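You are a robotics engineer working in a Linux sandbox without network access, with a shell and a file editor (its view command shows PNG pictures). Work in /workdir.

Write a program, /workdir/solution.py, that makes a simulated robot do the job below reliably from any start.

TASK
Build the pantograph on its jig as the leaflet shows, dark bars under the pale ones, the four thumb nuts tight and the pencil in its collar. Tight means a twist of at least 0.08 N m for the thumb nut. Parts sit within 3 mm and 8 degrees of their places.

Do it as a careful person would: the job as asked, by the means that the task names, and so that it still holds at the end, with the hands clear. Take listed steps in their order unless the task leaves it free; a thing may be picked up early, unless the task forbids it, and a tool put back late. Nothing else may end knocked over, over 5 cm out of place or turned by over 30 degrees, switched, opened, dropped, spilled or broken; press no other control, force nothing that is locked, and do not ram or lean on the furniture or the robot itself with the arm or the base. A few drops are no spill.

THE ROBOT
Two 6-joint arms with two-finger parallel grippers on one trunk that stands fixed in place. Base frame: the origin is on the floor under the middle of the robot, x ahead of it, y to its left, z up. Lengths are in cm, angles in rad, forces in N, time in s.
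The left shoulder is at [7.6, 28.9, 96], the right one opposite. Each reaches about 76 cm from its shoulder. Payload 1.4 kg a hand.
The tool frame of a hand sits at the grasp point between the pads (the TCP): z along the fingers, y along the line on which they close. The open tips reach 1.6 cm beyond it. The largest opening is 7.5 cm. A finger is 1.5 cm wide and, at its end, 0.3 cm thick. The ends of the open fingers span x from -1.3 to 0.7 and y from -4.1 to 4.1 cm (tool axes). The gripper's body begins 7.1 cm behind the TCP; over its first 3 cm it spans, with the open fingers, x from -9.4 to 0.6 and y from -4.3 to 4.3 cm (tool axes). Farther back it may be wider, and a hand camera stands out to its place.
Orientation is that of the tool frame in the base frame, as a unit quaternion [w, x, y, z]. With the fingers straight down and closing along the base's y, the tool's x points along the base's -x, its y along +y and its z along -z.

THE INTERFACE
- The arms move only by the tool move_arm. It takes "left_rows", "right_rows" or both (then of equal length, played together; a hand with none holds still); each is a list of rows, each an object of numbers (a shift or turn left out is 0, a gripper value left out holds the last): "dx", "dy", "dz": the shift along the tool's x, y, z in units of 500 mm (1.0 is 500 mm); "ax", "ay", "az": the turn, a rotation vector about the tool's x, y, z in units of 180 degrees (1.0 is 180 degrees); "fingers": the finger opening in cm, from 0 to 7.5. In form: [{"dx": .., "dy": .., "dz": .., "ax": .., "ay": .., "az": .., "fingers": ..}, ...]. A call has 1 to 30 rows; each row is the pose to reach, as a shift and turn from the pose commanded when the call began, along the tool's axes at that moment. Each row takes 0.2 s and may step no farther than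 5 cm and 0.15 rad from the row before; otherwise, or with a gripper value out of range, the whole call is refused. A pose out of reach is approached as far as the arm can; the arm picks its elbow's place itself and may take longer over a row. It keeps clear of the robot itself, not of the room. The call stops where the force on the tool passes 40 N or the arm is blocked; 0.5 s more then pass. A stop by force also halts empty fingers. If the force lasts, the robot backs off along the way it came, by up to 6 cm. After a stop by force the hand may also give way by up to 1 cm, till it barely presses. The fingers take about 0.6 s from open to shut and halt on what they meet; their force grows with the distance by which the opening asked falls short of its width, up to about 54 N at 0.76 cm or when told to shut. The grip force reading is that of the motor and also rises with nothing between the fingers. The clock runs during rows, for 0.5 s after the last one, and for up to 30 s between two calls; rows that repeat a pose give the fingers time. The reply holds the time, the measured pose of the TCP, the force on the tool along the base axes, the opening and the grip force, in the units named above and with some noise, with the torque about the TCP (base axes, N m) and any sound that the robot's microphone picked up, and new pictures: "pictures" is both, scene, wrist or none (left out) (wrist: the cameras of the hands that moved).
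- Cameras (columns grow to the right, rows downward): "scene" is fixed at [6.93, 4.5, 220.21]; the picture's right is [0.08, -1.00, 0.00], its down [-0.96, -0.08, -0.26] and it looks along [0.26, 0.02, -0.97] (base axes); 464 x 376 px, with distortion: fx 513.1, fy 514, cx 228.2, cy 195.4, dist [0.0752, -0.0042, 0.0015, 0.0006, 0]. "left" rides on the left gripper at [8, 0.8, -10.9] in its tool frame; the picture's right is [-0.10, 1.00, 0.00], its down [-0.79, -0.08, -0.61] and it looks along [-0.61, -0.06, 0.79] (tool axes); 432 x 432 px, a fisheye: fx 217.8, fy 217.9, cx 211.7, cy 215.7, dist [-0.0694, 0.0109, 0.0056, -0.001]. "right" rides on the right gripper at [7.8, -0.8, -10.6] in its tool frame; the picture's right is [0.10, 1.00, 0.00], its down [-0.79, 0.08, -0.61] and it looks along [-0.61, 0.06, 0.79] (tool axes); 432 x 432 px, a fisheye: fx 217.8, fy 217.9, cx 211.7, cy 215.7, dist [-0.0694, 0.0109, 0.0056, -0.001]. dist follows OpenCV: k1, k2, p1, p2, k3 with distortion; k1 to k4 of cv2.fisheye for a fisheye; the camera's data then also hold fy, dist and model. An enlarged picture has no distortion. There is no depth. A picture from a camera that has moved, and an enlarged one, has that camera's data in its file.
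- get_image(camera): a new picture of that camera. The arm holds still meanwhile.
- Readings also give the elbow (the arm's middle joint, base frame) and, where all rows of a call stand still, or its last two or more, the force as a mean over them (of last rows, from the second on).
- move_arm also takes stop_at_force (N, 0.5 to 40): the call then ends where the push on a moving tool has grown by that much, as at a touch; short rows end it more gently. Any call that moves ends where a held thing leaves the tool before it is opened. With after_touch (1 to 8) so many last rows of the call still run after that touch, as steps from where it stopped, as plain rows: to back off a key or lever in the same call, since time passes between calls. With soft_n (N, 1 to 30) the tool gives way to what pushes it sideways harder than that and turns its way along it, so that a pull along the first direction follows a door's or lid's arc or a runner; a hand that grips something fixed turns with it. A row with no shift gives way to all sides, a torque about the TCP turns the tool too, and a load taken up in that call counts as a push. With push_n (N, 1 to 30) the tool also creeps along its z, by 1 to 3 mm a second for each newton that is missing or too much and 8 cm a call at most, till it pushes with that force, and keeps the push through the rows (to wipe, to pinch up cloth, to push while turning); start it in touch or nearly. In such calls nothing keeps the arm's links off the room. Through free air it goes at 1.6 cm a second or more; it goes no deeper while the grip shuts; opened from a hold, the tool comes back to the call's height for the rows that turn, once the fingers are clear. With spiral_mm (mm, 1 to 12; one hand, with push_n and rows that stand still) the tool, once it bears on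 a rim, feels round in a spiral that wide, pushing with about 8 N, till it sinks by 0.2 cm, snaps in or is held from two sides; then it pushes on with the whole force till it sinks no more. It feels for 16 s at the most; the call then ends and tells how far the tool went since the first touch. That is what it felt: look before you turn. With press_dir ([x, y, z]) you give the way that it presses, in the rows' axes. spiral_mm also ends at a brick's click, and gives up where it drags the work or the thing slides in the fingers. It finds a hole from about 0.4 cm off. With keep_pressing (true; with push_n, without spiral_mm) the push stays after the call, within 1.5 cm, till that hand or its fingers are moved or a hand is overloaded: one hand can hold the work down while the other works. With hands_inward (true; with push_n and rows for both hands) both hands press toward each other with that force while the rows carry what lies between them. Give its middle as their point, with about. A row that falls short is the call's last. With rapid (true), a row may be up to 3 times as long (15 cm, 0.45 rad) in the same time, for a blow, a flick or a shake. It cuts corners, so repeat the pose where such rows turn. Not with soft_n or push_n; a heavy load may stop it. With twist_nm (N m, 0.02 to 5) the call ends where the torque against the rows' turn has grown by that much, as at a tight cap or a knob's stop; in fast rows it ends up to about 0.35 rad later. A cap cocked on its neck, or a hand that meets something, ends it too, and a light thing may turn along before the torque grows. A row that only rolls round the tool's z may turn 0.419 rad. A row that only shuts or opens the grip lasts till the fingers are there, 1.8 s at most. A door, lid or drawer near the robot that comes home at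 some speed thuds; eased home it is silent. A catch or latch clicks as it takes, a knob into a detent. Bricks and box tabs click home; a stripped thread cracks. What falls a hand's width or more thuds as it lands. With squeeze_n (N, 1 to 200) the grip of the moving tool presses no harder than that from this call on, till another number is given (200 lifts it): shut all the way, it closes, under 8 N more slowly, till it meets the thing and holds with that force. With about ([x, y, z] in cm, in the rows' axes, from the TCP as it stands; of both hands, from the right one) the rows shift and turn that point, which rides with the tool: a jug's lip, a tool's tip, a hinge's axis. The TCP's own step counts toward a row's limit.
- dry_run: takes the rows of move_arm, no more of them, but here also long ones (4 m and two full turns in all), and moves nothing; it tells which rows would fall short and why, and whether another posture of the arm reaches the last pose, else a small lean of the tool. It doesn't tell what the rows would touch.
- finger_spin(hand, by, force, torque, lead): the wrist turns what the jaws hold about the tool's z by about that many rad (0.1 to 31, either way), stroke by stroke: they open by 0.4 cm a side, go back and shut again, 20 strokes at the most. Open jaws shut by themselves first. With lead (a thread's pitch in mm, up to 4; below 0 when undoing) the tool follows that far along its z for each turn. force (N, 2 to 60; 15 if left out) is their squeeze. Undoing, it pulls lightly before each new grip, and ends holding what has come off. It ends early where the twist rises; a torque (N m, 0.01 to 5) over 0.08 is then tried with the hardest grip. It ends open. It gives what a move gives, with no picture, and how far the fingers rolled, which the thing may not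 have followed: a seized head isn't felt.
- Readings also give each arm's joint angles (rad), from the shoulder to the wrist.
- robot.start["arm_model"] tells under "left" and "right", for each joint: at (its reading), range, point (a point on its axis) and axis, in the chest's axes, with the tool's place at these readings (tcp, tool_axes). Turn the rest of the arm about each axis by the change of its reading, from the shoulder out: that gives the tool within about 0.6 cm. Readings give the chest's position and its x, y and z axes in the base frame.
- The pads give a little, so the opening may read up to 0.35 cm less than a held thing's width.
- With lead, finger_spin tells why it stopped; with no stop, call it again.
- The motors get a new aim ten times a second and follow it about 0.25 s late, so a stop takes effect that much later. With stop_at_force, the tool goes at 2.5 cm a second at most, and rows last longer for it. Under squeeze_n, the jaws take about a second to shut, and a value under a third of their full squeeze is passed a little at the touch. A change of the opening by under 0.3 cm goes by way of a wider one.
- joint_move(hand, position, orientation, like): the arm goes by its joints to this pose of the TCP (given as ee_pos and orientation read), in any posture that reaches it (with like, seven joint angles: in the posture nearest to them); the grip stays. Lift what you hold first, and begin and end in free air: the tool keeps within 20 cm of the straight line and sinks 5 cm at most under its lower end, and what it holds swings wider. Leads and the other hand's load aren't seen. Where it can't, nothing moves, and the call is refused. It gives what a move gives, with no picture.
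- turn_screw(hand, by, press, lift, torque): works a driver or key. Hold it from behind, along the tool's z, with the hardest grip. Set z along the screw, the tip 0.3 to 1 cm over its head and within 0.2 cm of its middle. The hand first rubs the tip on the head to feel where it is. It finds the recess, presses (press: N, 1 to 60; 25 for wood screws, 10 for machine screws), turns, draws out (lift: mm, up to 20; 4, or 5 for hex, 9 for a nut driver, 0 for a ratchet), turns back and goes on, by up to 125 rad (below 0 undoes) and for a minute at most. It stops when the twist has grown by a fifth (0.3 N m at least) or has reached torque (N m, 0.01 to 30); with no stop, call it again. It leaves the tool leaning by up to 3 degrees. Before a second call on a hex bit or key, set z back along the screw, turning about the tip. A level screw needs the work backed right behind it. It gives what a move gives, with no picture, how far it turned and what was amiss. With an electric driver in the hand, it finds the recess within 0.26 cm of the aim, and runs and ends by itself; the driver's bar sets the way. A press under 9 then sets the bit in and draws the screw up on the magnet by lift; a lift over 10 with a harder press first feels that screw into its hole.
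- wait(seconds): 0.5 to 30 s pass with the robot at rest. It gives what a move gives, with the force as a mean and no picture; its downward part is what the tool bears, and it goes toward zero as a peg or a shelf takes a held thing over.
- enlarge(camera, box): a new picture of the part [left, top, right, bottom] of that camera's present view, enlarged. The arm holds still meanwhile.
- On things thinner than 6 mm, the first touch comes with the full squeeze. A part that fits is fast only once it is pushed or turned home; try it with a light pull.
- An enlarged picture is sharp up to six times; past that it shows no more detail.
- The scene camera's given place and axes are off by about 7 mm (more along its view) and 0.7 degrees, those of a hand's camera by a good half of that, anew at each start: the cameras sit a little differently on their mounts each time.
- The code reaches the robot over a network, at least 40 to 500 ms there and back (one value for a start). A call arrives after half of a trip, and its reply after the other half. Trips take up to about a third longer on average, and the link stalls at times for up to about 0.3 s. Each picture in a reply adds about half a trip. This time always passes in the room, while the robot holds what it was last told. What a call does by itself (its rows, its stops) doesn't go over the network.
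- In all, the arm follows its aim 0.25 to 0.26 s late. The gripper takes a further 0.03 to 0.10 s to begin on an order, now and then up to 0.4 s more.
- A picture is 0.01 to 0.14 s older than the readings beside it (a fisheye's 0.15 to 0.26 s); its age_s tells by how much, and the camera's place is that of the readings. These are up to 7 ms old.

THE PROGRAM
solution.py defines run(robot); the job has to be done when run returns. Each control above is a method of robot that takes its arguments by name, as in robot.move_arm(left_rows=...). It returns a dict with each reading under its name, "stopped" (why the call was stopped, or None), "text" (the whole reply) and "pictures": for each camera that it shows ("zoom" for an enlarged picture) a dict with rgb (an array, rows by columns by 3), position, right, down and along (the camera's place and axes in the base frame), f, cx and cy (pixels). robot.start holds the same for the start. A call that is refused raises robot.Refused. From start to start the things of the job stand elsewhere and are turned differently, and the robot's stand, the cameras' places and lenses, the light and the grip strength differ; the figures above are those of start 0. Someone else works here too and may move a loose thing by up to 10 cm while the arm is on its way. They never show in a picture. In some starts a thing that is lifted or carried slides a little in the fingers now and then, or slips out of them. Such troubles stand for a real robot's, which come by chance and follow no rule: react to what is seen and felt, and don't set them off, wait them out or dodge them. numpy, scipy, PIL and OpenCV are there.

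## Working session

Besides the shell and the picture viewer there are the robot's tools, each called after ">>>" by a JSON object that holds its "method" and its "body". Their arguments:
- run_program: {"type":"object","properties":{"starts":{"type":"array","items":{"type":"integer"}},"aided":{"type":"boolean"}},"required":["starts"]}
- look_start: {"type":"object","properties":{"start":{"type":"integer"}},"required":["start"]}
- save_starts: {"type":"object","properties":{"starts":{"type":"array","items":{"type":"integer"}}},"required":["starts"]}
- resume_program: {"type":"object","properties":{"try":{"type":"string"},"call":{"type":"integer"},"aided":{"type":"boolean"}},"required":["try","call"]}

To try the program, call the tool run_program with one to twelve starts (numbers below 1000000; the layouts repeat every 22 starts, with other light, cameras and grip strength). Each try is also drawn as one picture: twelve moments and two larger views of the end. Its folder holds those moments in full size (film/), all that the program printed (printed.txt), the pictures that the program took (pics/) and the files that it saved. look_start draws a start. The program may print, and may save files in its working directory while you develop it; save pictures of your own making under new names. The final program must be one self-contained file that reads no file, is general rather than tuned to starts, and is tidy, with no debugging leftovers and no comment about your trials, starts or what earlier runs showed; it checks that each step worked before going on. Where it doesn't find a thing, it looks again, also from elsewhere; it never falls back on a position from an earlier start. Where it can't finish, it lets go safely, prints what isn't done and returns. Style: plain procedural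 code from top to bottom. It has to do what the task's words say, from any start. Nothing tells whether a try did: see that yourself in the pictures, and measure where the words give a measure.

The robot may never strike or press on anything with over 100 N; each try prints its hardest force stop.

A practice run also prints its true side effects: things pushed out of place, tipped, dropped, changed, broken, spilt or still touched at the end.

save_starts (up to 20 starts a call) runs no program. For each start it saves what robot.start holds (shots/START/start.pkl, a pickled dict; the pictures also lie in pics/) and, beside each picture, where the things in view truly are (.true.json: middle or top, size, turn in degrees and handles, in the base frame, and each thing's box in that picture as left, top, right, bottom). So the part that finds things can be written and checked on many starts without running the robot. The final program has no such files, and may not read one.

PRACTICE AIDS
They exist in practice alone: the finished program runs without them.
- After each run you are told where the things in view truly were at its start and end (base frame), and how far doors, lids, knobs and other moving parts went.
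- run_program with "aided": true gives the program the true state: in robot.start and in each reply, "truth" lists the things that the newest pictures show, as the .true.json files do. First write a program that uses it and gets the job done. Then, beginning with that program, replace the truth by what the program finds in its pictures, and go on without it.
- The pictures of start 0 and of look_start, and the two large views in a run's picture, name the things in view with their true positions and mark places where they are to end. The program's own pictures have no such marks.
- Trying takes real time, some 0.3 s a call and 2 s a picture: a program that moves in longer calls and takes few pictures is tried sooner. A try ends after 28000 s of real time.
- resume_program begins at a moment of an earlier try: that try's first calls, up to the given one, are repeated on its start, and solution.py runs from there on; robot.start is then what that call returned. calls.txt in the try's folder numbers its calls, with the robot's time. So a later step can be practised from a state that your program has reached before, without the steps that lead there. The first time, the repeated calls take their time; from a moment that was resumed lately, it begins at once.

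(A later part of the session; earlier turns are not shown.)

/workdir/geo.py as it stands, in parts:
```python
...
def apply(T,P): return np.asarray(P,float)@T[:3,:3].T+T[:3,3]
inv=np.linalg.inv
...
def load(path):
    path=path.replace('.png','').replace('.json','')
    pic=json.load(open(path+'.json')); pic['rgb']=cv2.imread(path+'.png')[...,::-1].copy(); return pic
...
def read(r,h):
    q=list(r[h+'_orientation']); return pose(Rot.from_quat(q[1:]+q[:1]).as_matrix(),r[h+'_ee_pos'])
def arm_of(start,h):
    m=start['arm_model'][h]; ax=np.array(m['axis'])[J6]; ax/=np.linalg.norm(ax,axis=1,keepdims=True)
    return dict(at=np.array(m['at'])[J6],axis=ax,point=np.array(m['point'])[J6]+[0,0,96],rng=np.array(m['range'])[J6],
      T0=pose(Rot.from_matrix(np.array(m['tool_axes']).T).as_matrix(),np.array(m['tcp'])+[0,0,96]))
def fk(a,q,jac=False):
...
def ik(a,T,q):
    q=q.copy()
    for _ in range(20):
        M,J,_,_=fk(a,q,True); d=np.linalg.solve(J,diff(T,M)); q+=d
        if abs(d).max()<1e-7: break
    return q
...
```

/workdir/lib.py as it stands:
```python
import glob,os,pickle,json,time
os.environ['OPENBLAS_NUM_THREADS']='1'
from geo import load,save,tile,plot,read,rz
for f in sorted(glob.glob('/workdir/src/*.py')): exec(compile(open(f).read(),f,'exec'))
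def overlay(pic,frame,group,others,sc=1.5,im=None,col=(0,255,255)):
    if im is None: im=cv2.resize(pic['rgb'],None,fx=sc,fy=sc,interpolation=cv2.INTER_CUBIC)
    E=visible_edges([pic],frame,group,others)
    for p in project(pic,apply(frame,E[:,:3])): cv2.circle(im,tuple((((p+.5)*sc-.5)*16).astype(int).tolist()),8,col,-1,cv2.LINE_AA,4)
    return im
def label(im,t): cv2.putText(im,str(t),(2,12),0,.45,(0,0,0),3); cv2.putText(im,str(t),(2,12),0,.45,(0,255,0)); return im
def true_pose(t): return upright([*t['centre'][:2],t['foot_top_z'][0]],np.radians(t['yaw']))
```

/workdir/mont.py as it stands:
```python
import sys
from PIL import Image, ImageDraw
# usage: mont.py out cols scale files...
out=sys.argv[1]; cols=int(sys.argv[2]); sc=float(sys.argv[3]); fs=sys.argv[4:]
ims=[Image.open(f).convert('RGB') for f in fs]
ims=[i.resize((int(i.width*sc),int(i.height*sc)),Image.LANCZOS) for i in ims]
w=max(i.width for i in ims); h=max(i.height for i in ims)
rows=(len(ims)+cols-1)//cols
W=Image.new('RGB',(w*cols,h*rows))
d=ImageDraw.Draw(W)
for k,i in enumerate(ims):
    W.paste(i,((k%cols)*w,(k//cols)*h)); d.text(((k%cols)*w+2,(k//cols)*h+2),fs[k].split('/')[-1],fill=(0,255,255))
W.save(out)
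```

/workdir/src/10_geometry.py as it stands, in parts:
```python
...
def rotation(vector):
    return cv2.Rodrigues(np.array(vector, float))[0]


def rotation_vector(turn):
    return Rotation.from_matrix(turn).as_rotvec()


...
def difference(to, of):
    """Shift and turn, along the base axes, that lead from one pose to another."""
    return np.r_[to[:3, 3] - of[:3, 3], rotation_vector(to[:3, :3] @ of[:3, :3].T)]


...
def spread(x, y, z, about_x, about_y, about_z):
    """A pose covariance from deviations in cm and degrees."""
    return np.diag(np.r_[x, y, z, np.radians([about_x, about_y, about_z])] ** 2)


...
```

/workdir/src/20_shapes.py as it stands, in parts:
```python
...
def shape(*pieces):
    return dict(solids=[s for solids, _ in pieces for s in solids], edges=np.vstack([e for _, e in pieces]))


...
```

```bash
cd /workdir; cat > t5.py <<'EOF'
from lib import *
import geo
O=pickle.load(open('tmp/cal.pkl','rb'))
def cols(a,q,lag):
    T,J,A,P=geo.fk(a,q,True)
    base=np.eye(6); base[:3,3:]=np.cross(np.eye(3),T[:3,3]-P[0]).T
    tool=np.zeros((6,6)); tool[:3,:3]=tool[3:,3:]=T[:3,:3]
    # gravity torque: masses at mid upper, mid fore, wrist, hand
    pts=[((P[1]+P[2])/2,1.2,1),((P[2]+P[3])/2,0.9,2),(P[4],0.8,3),(apply(T,[-4.4,0,-11]),0.8,5)]
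    tau=np.zeros(6)
    for p,m,k in pts:
        for i in range(k+1): tau[i]+=A[i]@np.cross(p-P[i],[0,0,-9.81*m])/100
    return dict(joint=J,base=base,toolp=tool[:,:3],toolr=tool[:,3:],grav=(J*tau)[:,1:4],back=J*np.tanh(lag/np.radians([.2,.8,.6,.5,.4,.4])),
       gsign=(J*np.tanh(tau/0.05))[:,3:],lin=J*(q-np.radians([25,30,85,40,90,0])),basep=base[:,:3]),tau
for (run,h),(am,out) in list(O.items())[:4]:
    a=geo.arm_of({'arm_model':am},h); rows=[]
    for o in out:
        q=geo.ik(a,o['T'],np.array(o['r'][h+'_joint angles'])[geo.J6]); qc=geo.ik(a,o['cmd'],q)
        R=np.kron(np.eye(2),o['T'][:3,:3]); C=R@o['c']@R.T+spread(.01,.01,.01,.03,.03,.03)
        rows.append((cols(a,q,qc-q)[0],difference(o['Tt'],o['T']),inv(np.linalg.cholesky(C)),np.sqrt(np.diag(C))))
    print(run,h,'meas sd',np.mean([r[3] for r in rows],0)*[10,10,10,57,57,57])
    for names in(['joint'],['joint','toolp','toolr'],['joint','basep'],['joint','toolp','toolr','base'],['joint','toolp','toolr','grav'],['joint','toolp','toolr','base','grav'],['joint','toolp','toolr','base','grav','back'],['joint','toolp','toolr','base','grav','back','gsign'],['joint','toolp','toolr','base','grav','back','lin']):
        H=[np.hstack([r[0][n] for n in names]) for r in rows]
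        A=np.vstack([r[2]@x for r,x in zip(rows,H)]); b=np.hstack([r[2]@r[1] for r in rows])
        pr=np.hstack([dict(joint=[.03]*6,toolp=[.5]*3,toolr=[.01]*3,base=[.5]*3+[.01]*3,basep=[.5]*3,grav=[.005]*3,back=[.005]*6,gsign=[.005]*3,lin=[.01]*6)[n] for n in names])
        x=np.linalg.solve(A.T@A+np.diag(pr**-2),A.T@b)
        res=np.array([r[1]-hh@x for r,hh in zip(rows,H)])
        print('  ',names,(res.std(0)*[10,10,10,57,57,57]).round(2),'chi',np.sqrt(((A@x-b)**2).mean()).round(2))
        if len(names)==6 or names==['joint','toolp','toolr']:
            k=0
            for n in names:
                m=rows[0][0][n].shape[1]; print('       ',n,(x[k:k+m]*(1 if n in('toolp',) else [1,1,1,57,57,57] if n=='base' else 57.3)).round(2)); k+=m
EOF
python3 t5.py
```

```text
005_start10 right meas sd [0.374 0.342 0.349 0.122 0.138 0.087]
   ['joint'] [0.82 1.48 1.72 0.19 0.24 0.38] chi 7.06
   ['joint', 'toolp', 'toolr'] [0.76 1.23 1.29 0.24 0.29 0.38] chi 5.0
        joint [-0.34 -0.56  1.38 -2.08 -1.9  -2.02]
        toolp [ 0.2   0.02 -0.62]
        toolr [ 0.27 -0.9  -0.23]
   ['joint', 'basep'] [0.84 1.19 0.99 0.2  0.24 0.38] chi 5.24
   ['joint', 'toolp', 'toolr', 'base'] [0.69 0.97 0.94 0.18 0.26 0.38] chi 4.44
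   ['joint', 'toolp', 'toolr', 'grav'] [0.86 1.23 0.9  0.21 0.34 0.38] chi 4.53
   ['joint', 'toolp', 'toolr', 'base', 'grav'] [0.77 1.03 0.82 0.19 0.3  0.38] chi 4.22
   ['joint', 'toolp', 'toolr', 'base', 'grav', 'back'] [0.67 0.64 0.75 0.17 0.2  0.17] chi 2.75
        joint [-0.4  -0.28  1.6  -2.12 -1.35 -1.97]
        toolp [ 0.07 -0.   -0.62]
        toolr [-0.24 -0.44 -0.22]
        base [-0.65 -0.08 -0.   -0.11  0.07 -0.04]
        grav [ 0.04 -0.23  0.12]
        back [-0.15 -0.1  -0.04 -0.16 -0.17 -0.23]
   ['joint', 'toolp', 'toolr', 'base', 'grav', 'back', 'gsign'] [0.63 0.61 0.73 0.16 0.17 0.16] chi 2.73
   ['joint', 'toolp', 'toolr', 'base', 'grav', 'back', 'lin'] [0.58 0.56 0.64 0.15 0.16 0.17] chi 2.58
005_start10 left meas sd [0.381 0.297 0.377 0.114 0.149 0.082]
   ['joint'] [1.36 1.92 1.24 0.27 0.24 0.35] chi 8.86
   ['joint', 'toolp', 'toolr'] [1.07 1.65 1.5  0.36 0.25 0.35] chi 7.16
        joint [-0.61  0.57  1.09 -0.73 -0.14  0.18]
        toolp [-0.13  0.04 -0.74]
        toolr [ 0.69  0.59 -0.02]
   ['joint', 'basep'] [1.11 1.41 1.11 0.24 0.21 0.34] chi 6.91
   ['joint', 'toolp', 'toolr', 'base'] [0.89 1.09 0.93 0.22 0.24 0.33] chi 5.33
   ['joint', 'toolp', 'toolr', 'grav'] [1.36 1.56 1.02 0.25 0.35 0.35] chi 6.22
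   ['joint', 'toolp', 'toolr', 'base', 'grav'] [0.91 1.06 0.86 0.2  0.24 0.33] chi 5.17
   ['joint', 'toolp', 'toolr', 'base', 'grav', 'back'] [0.58 0.52 0.48 0.15 0.15 0.14] chi 2.59
        joint [-0.29 -0.67  2.58  1.33 -1.25  0.52]
        toolp [ 0.06  0.01 -0.25]
        toolr [ 0.08 -0.23 -0.06]
        base [ 0.67  0.24 -0.61  0.25 -0.83  0.03]
        grav [ 0.09 -0.47  0.78]
        back [-0.16 -0.09  0.03 -0.13 -0.16 -0.17]
   ['joint', 'toolp', 'toolr', 'base', 'grav', 'back', 'gsign'] [0.58 0.52 0.48 0.15 0.16 0.14] chi 2.59
   ['joint', 'toolp', 'toolr', 'base', 'grav', 'back', 'lin'] [0.5  0.47 0.5  0.15 0.13 0.13] chi 2.47
005_start32 right meas sd [0.365 0.333 0.328 0.117 0.133 0.084]
   ['joint'] [0.77 1.4  1.83 0.19 0.23 0.36] chi 7.32
   ['joint', 'toolp', 'toolr'] [0.76 1.26 1.37 0.24 0.27 0.37] chi 5.43
        joint [-0.34 -0.48  1.18 -1.93 -1.84 -1.94]
        toolp [ 0.2   0.03 -0.56]
        toolr [ 0.36 -0.95 -0.22]
   ['joint', 'basep'] [0.76 1.1  1.07 0.19 0.23 0.37] chi 5.35
   ['joint', 'toolp', 'toolr', 'base'] [0.63 0.96 0.99 0.16 0.23 0.36] chi 4.75
   ['joint', 'toolp', 'toolr', 'grav'] [0.76 1.27 0.91 0.18 0.3  0.37] chi 4.92
   ['joint', 'toolp', 'toolr', 'base', 'grav'] [0.71 1.02 0.91 0.18 0.26 0.36] chi 4.59
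   ['joint', 'toolp', 'toolr', 'base', 'grav', 'back'] [0.5  0.59 0.77 0.18 0.16 0.16] chi 2.47
        joint [-0.43 -0.83  1.22 -1.8  -1.27 -1.88]
        toolp [ 0.06 -0.06 -0.52]
        toolr [-0.34 -0.35 -0.2 ]
        base [-0.74  0.02 -0.1  -0.3   0.09 -0.05]
        grav [ 0.07 -0.2   0.01]
        back [-0.17 -0.11 -0.04 -0.21 -0.17 -0.22]
   ['joint', 'toolp', 'toolr', 'base', 'grav', 'back', 'gsign'] [0.48 0.53 0.75 0.17 0.14 0.15] chi 2.42
   ['joint', 'toolp', 'toolr', 'base', 'grav', 'back', 'lin'] [0.44 0.55 0.7  0.17 0.14 0.16] chi 2.35
005_start32 left meas sd [0.382 0.299 0.389 0.115 0.151 0.082]
   ['joint'] [1.56 2.13 1.55 0.39 0.34 0.47] chi 10.65
   ['joint', 'toolp', 'toolr'] [1.16 1.78 1.87 0.41 0.33 0.46] chi 8.61
        joint [-0.57  0.44  1.63 -1.3  -0.07  0.06]
        toolp [-0.16  0.06 -0.84]
        toolr [ 0.98  0.8  -0.01]
   ['joint', 'basep'] [1.27 1.62 1.44 0.35 0.29 0.45] chi 8.26
   ['joint', 'toolp', 'toolr', 'base'] [1.01 1.27 1.26 0.3  0.31 0.44] chi 6.71
   ['joint', 'toolp', 'toolr', 'grav'] [1.55 1.68 1.22 0.29 0.41 0.46] chi 7.09
   ['joint', 'toolp', 'toolr', 'base', 'grav'] [1.06 1.21 1.02 0.27 0.29 0.44] chi 6.03
   ['joint', 'toolp', 'toolr', 'base', 'grav', 'back'] [0.79 0.62 0.72 0.24 0.21 0.21] chi 3.49
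        joint [-0.34  0.73  4.32  1.31 -1.46  0.32]
        toolp [ 0.1  -0.03 -0.42]
        toolr [ 0.18 -0.32 -0.03]
        base [ 0.57  0.32 -0.6   0.01 -1.29  0.04]
        grav [ 0.07 -0.93  1.16]
        back [-0.17 -0.1   0.04 -0.17 -0.19 -0.22]
   ['joint', 'toolp', 'toolr', 'base', 'grav', 'back', 'gsign'] [0.78 0.62 0.73 0.24 0.21 0.21] chi 3.49
   ['joint', 'toolp', 'toolr', 'base', 'grav', 'back', 'lin'] [0.78 0.57 0.7  0.22 0.22 0.2 ] chi 3.36
```

```bash
cd /workdir; ls runs; cat t2.py; echo ------; cat t3.py; echo -----; sed -n '87,200p' solution.py
```

```text
002_start1
004_start0
005_start10
005_start32
006_start10
006_start11
006_start18
006_start3
007_start11
007_start9
008_start9
from geo import *
def grid(pics,h,R,C,half):
    n=640; xs=(np.arange(n)-n/2)*2*half/n
    im=np.mean([rectify(pic,inv(cam_pose(pic))@T@pose(np.array(R,float).T,C),xs,xs,0) for pic,T in pics],0); im=np.clip(255*(im/255.)**.6,0,255).astype(np.uint8)
    for x in np.arange(-12,12.01,1):
        for y in np.arange(-12,12.01,1):
            cv2.circle(im,(int(n/2+x*n/2/half),int(n/2+y*n/2/half)),3 if x==y==0 else 1,(255,0,0),-1)
    cv2.putText(im,f'{n/2/half:.0f}px/cm',(2,14),0,.5,(0,0,255))
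    return im
L=pickle.load(open('runs/007_start11/log.pkl','rb')); Z=lambda k,h:[(L[k]['r']['pictures']['zoom'],read(L[k]['last'],h))]
XZ=[[1,0,0],[0,0,1],[0,-1,0]]; YZ=[[0,1,0],[0,0,1],[1,0,0]]
St=[pickle.load(open(f'shots/{i}/start.pkl','rb')) for i in range(22)]
ims=[grid(Z(1,'left'),0,XZ,[0,3.8,0],4),grid(Z(2,'left'),0,XZ,[0,0,-8],16),grid(Z(9,'right'),0,YZ,[.5,0,-2],5.333)]
for h in('left','right'): ims.append(grid([(s['pictures'][h],read(s,h)) for s in St],0,YZ,[.5,0,-2],6.4))
ims.append(grid(Z(13,'right'),0,YZ,[.5,0,-1],3.2))
save('tmp/a.png',tile(ims,3))
for h in('left','right'):
    M=np.array([inv(read(s,h))@cam_pose(s['pictures'][h]) for s in St]); print(np.median(M,0).round(4))
------
from meas import *
G=dict(t0=.25,t1=.75,z1=-1.2,t2=2.0,y0=0.,y1=.11,xb=-.62,xc=-4.6,zr=-6.2,yt=.14)
def fing(g,w):
    E=[]
    for s in(-1,1):
        m=lambda x,y,z:[x,s*(y+w/2),z]
        E+=[seg(m(.6,g['t0'],1.6),m(.6,g['t1'],g['z1']),20),seg(m(.6,g['t1'],g['z1']),m(.6,g['t2'],-4),20),seg(m(.56,g['yt']-.04,1.56),m(.56,g['yt']+.04,1.56),6)]
        if w>1: E+=[seg(m(.6,g['y0'],1.6),m(g['xb'],g['y0'],1.6),10),seg(m(g['xb'],g['y0'],1.6),m(g['xc'],g['y1'],-2.7),20)]
    E+=[seg([.6,-w/2-.01,g['zr']],[.6,min(w/2,3.3-w/2),g['zr']],15)]
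    return np.vstack(E)
D=[]
for run in('007_start11','007_start9'):
    L=pickle.load(open(f'runs/{run}/log.pkl','rb')); P=[(l['r']['pictures']['zoom'],l['last']['right_grip_width']) for l in L if l['tag']=='open' and l['name']=='enlarge'][:3]
    print([w for p,w in P]); T=inv(cam_pose(P[0][0]))@read(L[6]['last'],'right'); x=np.zeros(6)
    for R,ps in ((25,P[:2]),(12,P[:2]),(6,P[:2]),(8,P)):
        M=[search(p,T@exp6(x),fing(G,w),np.zeros(len(fing(G,w)),bool),R) for p,w in ps]
        x=least_squares(lambda x:np.concatenate([((project(p,apply(T@exp6(x),fing(G,w)[:,:3]))-q)*n).sum(1)[o] for (p,w),(o,q,n) in zip(ps,M)]+[x[3:]*1000]),x,loss='soft_l1',f_scale=R/6).x
    D.append((P,T,x)); print(x)
g=dict(G); free=[k for k in G if k not in('xc','yt')]; X=np.r_[D[0][2],D[1][2],[g[k] for k in free]]
for R in (14,8,4,2,2):
    M=[[search(p,T@exp6(X[6*i:]),fing(g,w),np.zeros(len(fing(g,w)),bool),R) for p,w in P] for i,(P,T,_) in enumerate(D)]
    def res(x):
        gg={**g,**dict(zip(free,x[12:]))}
        return np.concatenate([((project(p,apply(T@exp6(x[6*i:]),fing(gg,w)[:,:3]))-q)*n).sum(1)[o] for i,(P,T,_) in enumerate(D) for (p,w),(o,q,n) in zip(P,M[i])]+[x[3:6]*200,x[9:12]*200,[(x[4]+x[10])*2000]])
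    s=least_squares(res,X,loss='soft_l1',f_scale=R/6); X=s.x; g.update(zip(free,X[12:]))
print({k:round(float(v),3) for k,v in g.items()},X[:12],np.median(abs(s.fun)))
save('tmp/a.png',tile([draw(p,D[1][1]@exp6(X[6:]),fing(g,w),1.1) for p,w in D[1][0]],4))
-----
def play(h,Ts,tag='',**kw):
    rows=[row(S[h],T) for T in Ts]; S[h]=Ts[-1].copy()
    return call('move_arm',tag,**{h+'_rows':rows},**kw)
def body(robot):
    tr=robot.start['truth']; sc=robot.start['pictures']['scene']
    j=[t for t in tr if 'jig' in t['name']][0]; J=pose(rz(np.radians(j['yaw'])),[*j['centre'][:2],74])
    zoom_at('scene',sc,apply(S['left'],[-1,0,-1]),30,'finger'); zoom_at('scene',sc,apply(S['left'],[0,0,-8]),110,'finger')
    h='right'; a=arm_of(robot.start,h)
    go('left',pose(down(0),[30,40,96]))
    go(h,pose(down(20,10),[46,-12,92]))
    go(h,pose(down(20,10),[46,-12,82]))
    for f in (7.5,4,2,0):
        go(h,S[h],f=f,hold=2,pictures='wrist',tag='open')
        call('enlarge','open',camera=h,box=[136,160,286,310] if f>3 else [176,170,246,240])
    go(h,S[h],f=4)
    q=np.array(S['last'][h+'_joint angles'])[J6]
    for mode in (0,1):
      for dx in (0,0,0,0,.05,.1,.15,.2,.25,.3):
        T=pose(down(20,10),[46+dx,-12+dx,80]); up=lambda z: pose(T[:3,:3],T[:3,3]+[0,0,z])
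        q1=ik(a,T,q); q0=ik(a,up(2),q); sg=np.where(abs(q1-q0)>1e-3,np.sign(q1-q0),1)
        lag=np.radians([.2,1.3,.9,.8,.65,.75])*sg
        back=np.radians([1,1,1,1,1,1])*sg
        if mode==0: Q=[q0]+[q0-back-lag]*2+[q0+lag,(q0+q1)/2+lag,q1+lag,q1+lag]
        else: Q=[q0]+[q0-back-lag]*2+[q1+lag+(q0-back-q1)*s for s in (1,.75,.5,.25,0,0)]
        play(h,[fk(a,x) for x in Q],tag=f'rep{mode}',pictures='wrist')
    for jn in (0,1,3):
        q1=ik(a,S[h],q)
        for k in range(14): q1[jn]+=np.radians(.05)*sg[jn]; play(h,[fk(a,q1)],tag=f'fine{jn}')
```

```bash
cd /workdir; cat > t6.py <<'EOF'
from lib import *
import geo
V=[]
for i in range(22):
    s=pickle.load(open(f'shots/{i}/start.pkl','rb'))
    for h in('left','right'):
        a=geo.arm_of(s,h); T,J,A,P=geo.fk(a,np.array([0,0,np.pi/2,np.pi/2,np.pi/2,0]),True)
        V.append(np.r_[(P-P[0]).ravel(),T[:3,3]-P[0],abs(P[0]),rotation_vector(T[:3,:3]@rotation([0,np.pi,0])),s['chest position']])
V=np.array(V); print(V.mean(0).reshape(-1,3)); print(V.std(0).reshape(-1,3).max(1))
print(s.keys()); print(s['text'][:1500])
names=set()
for i in range(22):
    t=json.load(open(f'shots/{i}/pics/000_scene.true.json'))
    t=t if isinstance(t,list) else t[list(t)[0]]
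    names|={x['name'] for x in t}
print(names); print(t[0])
EOF
python3 t6.py; python3 mont.py tmp/a.png 4 1.0 $(for i in 2 7 12 15 17 18 5 3; do echo shots/$i/pics/000_scene.png; done)
```

```text
[[ 0.     0.     0.   ]
 [ 2.     0.     4.09 ]
 [ 2.     0.    30.491]
 [26.5   -0.001 36.49 ]
 [30.45  -0.001 29.09 ]
 [26.5   -0.001 25.56 ]
 [22.1   -0.001 12.46 ]
 [ 6.    30.    91.91 ]
 [-0.    -0.    -0.   ]
 [ 0.005  0.    96.   ]]
[0.    0.004 0.004 0.004 0.004 0.003 0.004 0.    0.    0.011]
dict_keys(['stopped', 'text', 't', 'left_ee_pos', 'left_orientation', 'left_ft_force', 'left_ft_torque', 'left_grip_width', 'left_finger_force', 'left_joint angles', 'left_elbow', 'right_ee_pos', 'right_orientation', 'right_ft_force', 'right_ft_torque', 'right_grip_width', 'right_finger_force', 'right_joint angles', 'right_elbow', 'chest position', 'chest axes', 'pictures', 'arm_model'])
t: 0.0
left_ee_pos: [30.35, 13.52, 95.94]
left_orientation: [0.0, 0.009, 1.0, -0.007]
left_ft_force: [0.8, -0.6, 0.3]
left_ft_torque: [-0.01, 0.02, 0.0]
left_grip_width: 7.5
left_finger_force: 0.1
left_joint angles: [0.515, 0.223, 0.0, 1.658, 1.253, 1.559, 0.499]
left_elbow: [12.81, 26.08, 121.72]
right_ee_pos: [30.93, -12.11, 95.99]
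right_orientation: [0.0, -0.008, 1.0, 0.008]
right_ft_force: [0.8, 0.5, 0.1]
right_ft_torque: [0.02, 0.0, -0.01]
right_grip_width: 7.5
right_finger_force: 0.0
right_joint angles: [0.543, 0.269, 0.0, 1.6, 1.265, 1.557, 0.527]
right_elbow: [13.7, -25.41, 121.51]
chest position: [0.01, -0.0, 96.0]
chest axes: [[1.0, 0.0, 0.0], [0.0, 1.0, 0.0], [0.0, 0.0, 1.0]]Traceback (most recent call last):
  File "/workdir/t6.py", line 15, in <module>
    names|={x['name'] for x in t}
                               ^
TypeError: 'float' object is not iterable
```

View /workdir/tmp/a.png

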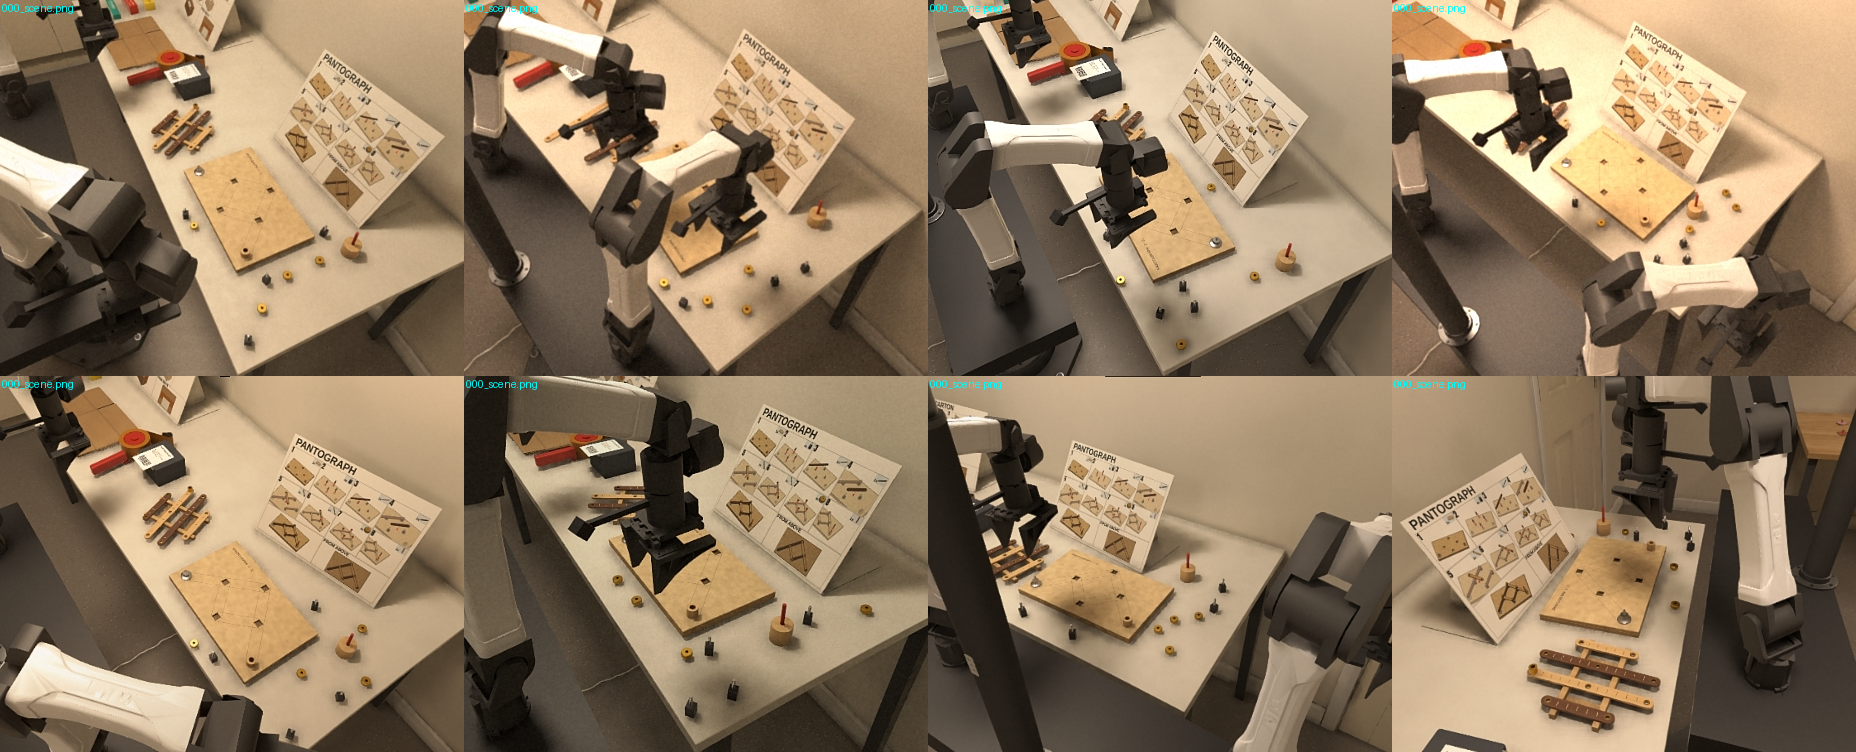

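```bash
cd /workdir; python3 - <<'EOF'
import json
t=json.load(open('shots/3/pics/000_scene.true.json')); print(t.keys())
names=set()
for i in range(22):
    t=json.load(open(f'shots/{i}/pics/000_scene.true.json'))
    k=[k for k in t if isinstance(t[k],list)][0]
    names|={x['name'] for x in t[k]}; print(len(t[k]),end=' ')
print(names); print(t[k][0]); print([x for x in t[k] if 'bar' in x['name'] or 'penc' in x['name']])
import pickle
L=pickle.load(open('runs/008_start9/log.pkl','rb'))
print(L[10]['r']['text']); print(L[0]['r']['truth'][:3])
EOF
cat > t6.py <<'EOF'
from lib import *
import geo
L=pickle.load(open('runs/008_start9/log.pkl','rb')); a=geo.arm_of(L[0]['r'],'right'); ims=[]
for jn in (0,1,3):
    ls=[l for l in L if l['tag']==f'fine{jn}']
    q=np.array([geo.ik(a,read(l['r'],'right'),np.array(l['r']['right_joint angles'])[geo.J6]) for l in ls]); c=np.array([geo.ik(a,l['cmd']['right'],q[0]) for l in ls])
    print(jn,np.degrees(q[:,jn]-q[0,jn]).round(2),'\n lag',np.degrees(c-q)[:,jn].round(2))
for run in ('006_start10','006_start11','006_start18','006_start3','007_start11','007_start9'):
    L=pickle.load(open(f'runs/{run}/log.pkl','rb')); from collections import Counter; print(run,dict(Counter(l['tag'] for l in L)))
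EOF
python3 t6.py
```

```text
dict_keys(['time_s', 'things'])
15 16 16 16 16 15 15 16 15 15 16 15 16 15 16 15 16 16 16 16 16 16 {'long dark bar', 'pantograph jig', 'address label', 'thumb nut', 'pencil block', 'pivot post', 'long pale bar', 'short pale bar', 'red tape gun', 'bar rest', 'short dark bar', 'label feeder', 'red pencil stub'}
{'name': 'pantograph jig', 'centre': [45.7, -3.0, 76.5], 'size': [37.0, 23.0, 4.9], 'yaw': -90.0, 'tilt': 0, 'foot_top_z': [74.0, 78.9], 'box': [227, 158, 347, 288]}
[{'name': 'long dark bar', 'centre': [46.5, 31.0, 75.7], 'size': [24.9, 2.0, 0.6], 'yaw': 15.0, 'tilt': 0, 'foot_top_z': [75.4, 76.0], 'box': [178, 100, 241, 148]}, {'name': 'short dark bar', 'centre': [43.9, 40.7, 75.7], 'size': [13.7, 2.0, 0.6], 'yaw': 15.0, 'tilt': 0, 'foot_top_z': [75.4, 76.0]}, {'name': 'short pale bar', 'centre': [47.8, 26.2, 75.7], 'size': [13.7, 2.0, 0.6], 'yaw': 15.0, 'tilt': 0, 'foot_top_z': [75.4, 76.0], 'box': [204, 119, 240, 147]}, {'name': 'long pale bar', 'centre': [45.2, 35.9, 76.4], 'size': [24.9, 2.0, 2.0], 'yaw': 15.0, 'tilt': 0, 'foot_top_z': [75.4, 77.4], 'box': [167, 96, 228, 138]}, {'name': 'red pencil stub', 'centre': [45.3, -29.2, 78.7], 'size': [0.8, 0.8, 8.5], 'yaw': 95.0, 'tilt': 1, 'foot_top_z': [74.5, 83.0], 'box': [326, 275, 332, 288]}, {'name': 'pencil block', 'centre': [45.3, -29.3, 76.0], 'size': [4.4, 4.4, 4.0], 'yaw': 95.0, 'tilt': 0, 'foot_top_z': [74.0, 78.0], 'box': [316, 277, 337, 302]}, {'name': 'bar rest', 'centre': [45.9, 33.4, 74.7], 'size': [19.0, 9.2, 1.4], 'yaw': -75.0, 'tilt': 0, 'foot_top_z': [74.0, 75.4], 'box': [191, 122, 238, 148]}]
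t: 12.2
left_ee_pos: [29.01, 39.96, 96.05]
left_orientation: [-0.007, -0.004, 1.0, 0.002]
left_ft_force: [-2.0, -0.9, -1.3]
left_mean force: [-2.11, -1.0, -1.16]
left_ft_torque: [0.03, 0.03, -0.01]
left_grip_width: 7.5
left_finger_force: 0.1
left_joint angles: [-0.344, 0.089, 0.0, 1.812, 1.251, 1.58, -0.335]
left_elbow: [10.09, 31.49, 122.29]
right_ee_pos: [46.29, -11.72, 83.02]
right_orientation: [0.094, -0.176, 0.98, 0.021]
right_ft_force: [0.3, -0.6, 1.0]
right_mean force: [0.33, -0.3, 0.78]
right_ft_torque: [0.02, 0.0, 0.04]
right_grip_width: 2.0
right_finger_force: 0.0
right_joint angles: [0.421, 0.749, 0.0, 1.381, 0.82, 1.574, 0.066]
right_elbow: [24.2, -21.81, 115.29]
right joints allow a turn about the tool's z of: [1.92, -2.094]
chest position: [0.03, 0.0, 96.0]
chest axes: [[1.0, 0.0, 0.0], [0.0, 1.0, 0.0], [0.0, 0.0, 1.0]]
[{'name': 'pantograph jig', 'centre': [45.7, -3.0, 76.5], 'size': [37.0, 23.0, 4.9], 'yaw': -90.0, 'tilt': 0, 'foot_top_z': [74.0, 78.9]}, {'name': 'pivot post', 'centre': [28.2, -28.2, 76.3], 'size': [1.6, 1.6, 4.6], 'yaw': -139.0, 'tilt': 0, 'foot_top_z': [74.0, 78.5]}, {'name': 'pivot post', 'centre': [45.7, -32.5, 76.3], 'size': [1.6, 1.6, 4.6], 'yaw': 20.0, 'tilt': 0, 'foot_top_z': [74.0, 78.5]}]
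0 [0.   0.05 0.11 0.11 0.12 0.17 0.24 0.26 0.39 0.44 0.43 0.53 0.8  0.8 ] 
 lag [0.54 0.53 0.53 0.57 0.62 0.62 0.6  0.62 0.54 0.55 0.61 0.56 0.34 0.38]
1 [ 0.   -0.02  0.04  0.37  0.36  0.35  0.37  0.36  0.35  0.35  0.46  0.46  0.38  0.59] 
 lag [1.38 1.45 1.44 1.15 1.22 1.28 1.31 1.37 1.43 1.48 1.41 1.46 1.6  1.44]
3 [ 0.    0.11  0.12  0.08  0.05  0.06  0.02  0.03  0.03  0.01 -0.05  0.15  0.08  0.07] 
 lag [-0.08 -0.24 -0.3  -0.32 -0.33 -0.39 -0.4  -0.46 -0.51 -0.54 -0.53 -0.78 -0.76 -0.8 ]
006_start10 {'': 2, 'jig': 6, 'pivot post': 4, 'long dark bar': 2, 'short dark bar': 2, 'short pale bar': 2, 'long pale bar': 2, 'red pencil stub': 1, 'thumb nut': 4, 'address label': 1, 'bar rest': 2, 'ramp': 94}
006_start11 {'': 2, 'jig': 6, 'pivot post': 4, 'long dark bar': 2, 'short dark bar': 2, 'short pale bar': 2, 'long pale bar': 2, 'red pencil stub': 1, 'thumb nut': 4, 'bar rest': 2, 'ramp': 94}
006_start18 {'': 2, 'jig': 6, 'pivot post': 4, 'long dark bar': 2, 'short dark bar': 2, 'short pale bar': 2, 'long pale bar': 2, 'red pencil stub': 1, 'thumb nut': 4, 'address label': 1, 'pencil block': 1, 'ramp': 94}
006_start3 {'': 2, 'jig': 6, 'pivot post': 4, 'long dark bar': 2, 'short dark bar': 2, 'short pale bar': 2, 'long pale bar': 2, 'red pencil stub': 1, 'thumb nut': 4, 'pencil block': 1, 'bar rest': 2, 'ramp': 94}
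007_start11 {'': 5, 'finger': 2, 'open': 8, 'rep0': 1}
007_start9 {'': 5, 'finger': 2, 'open': 8, 'rep0': 1}
```

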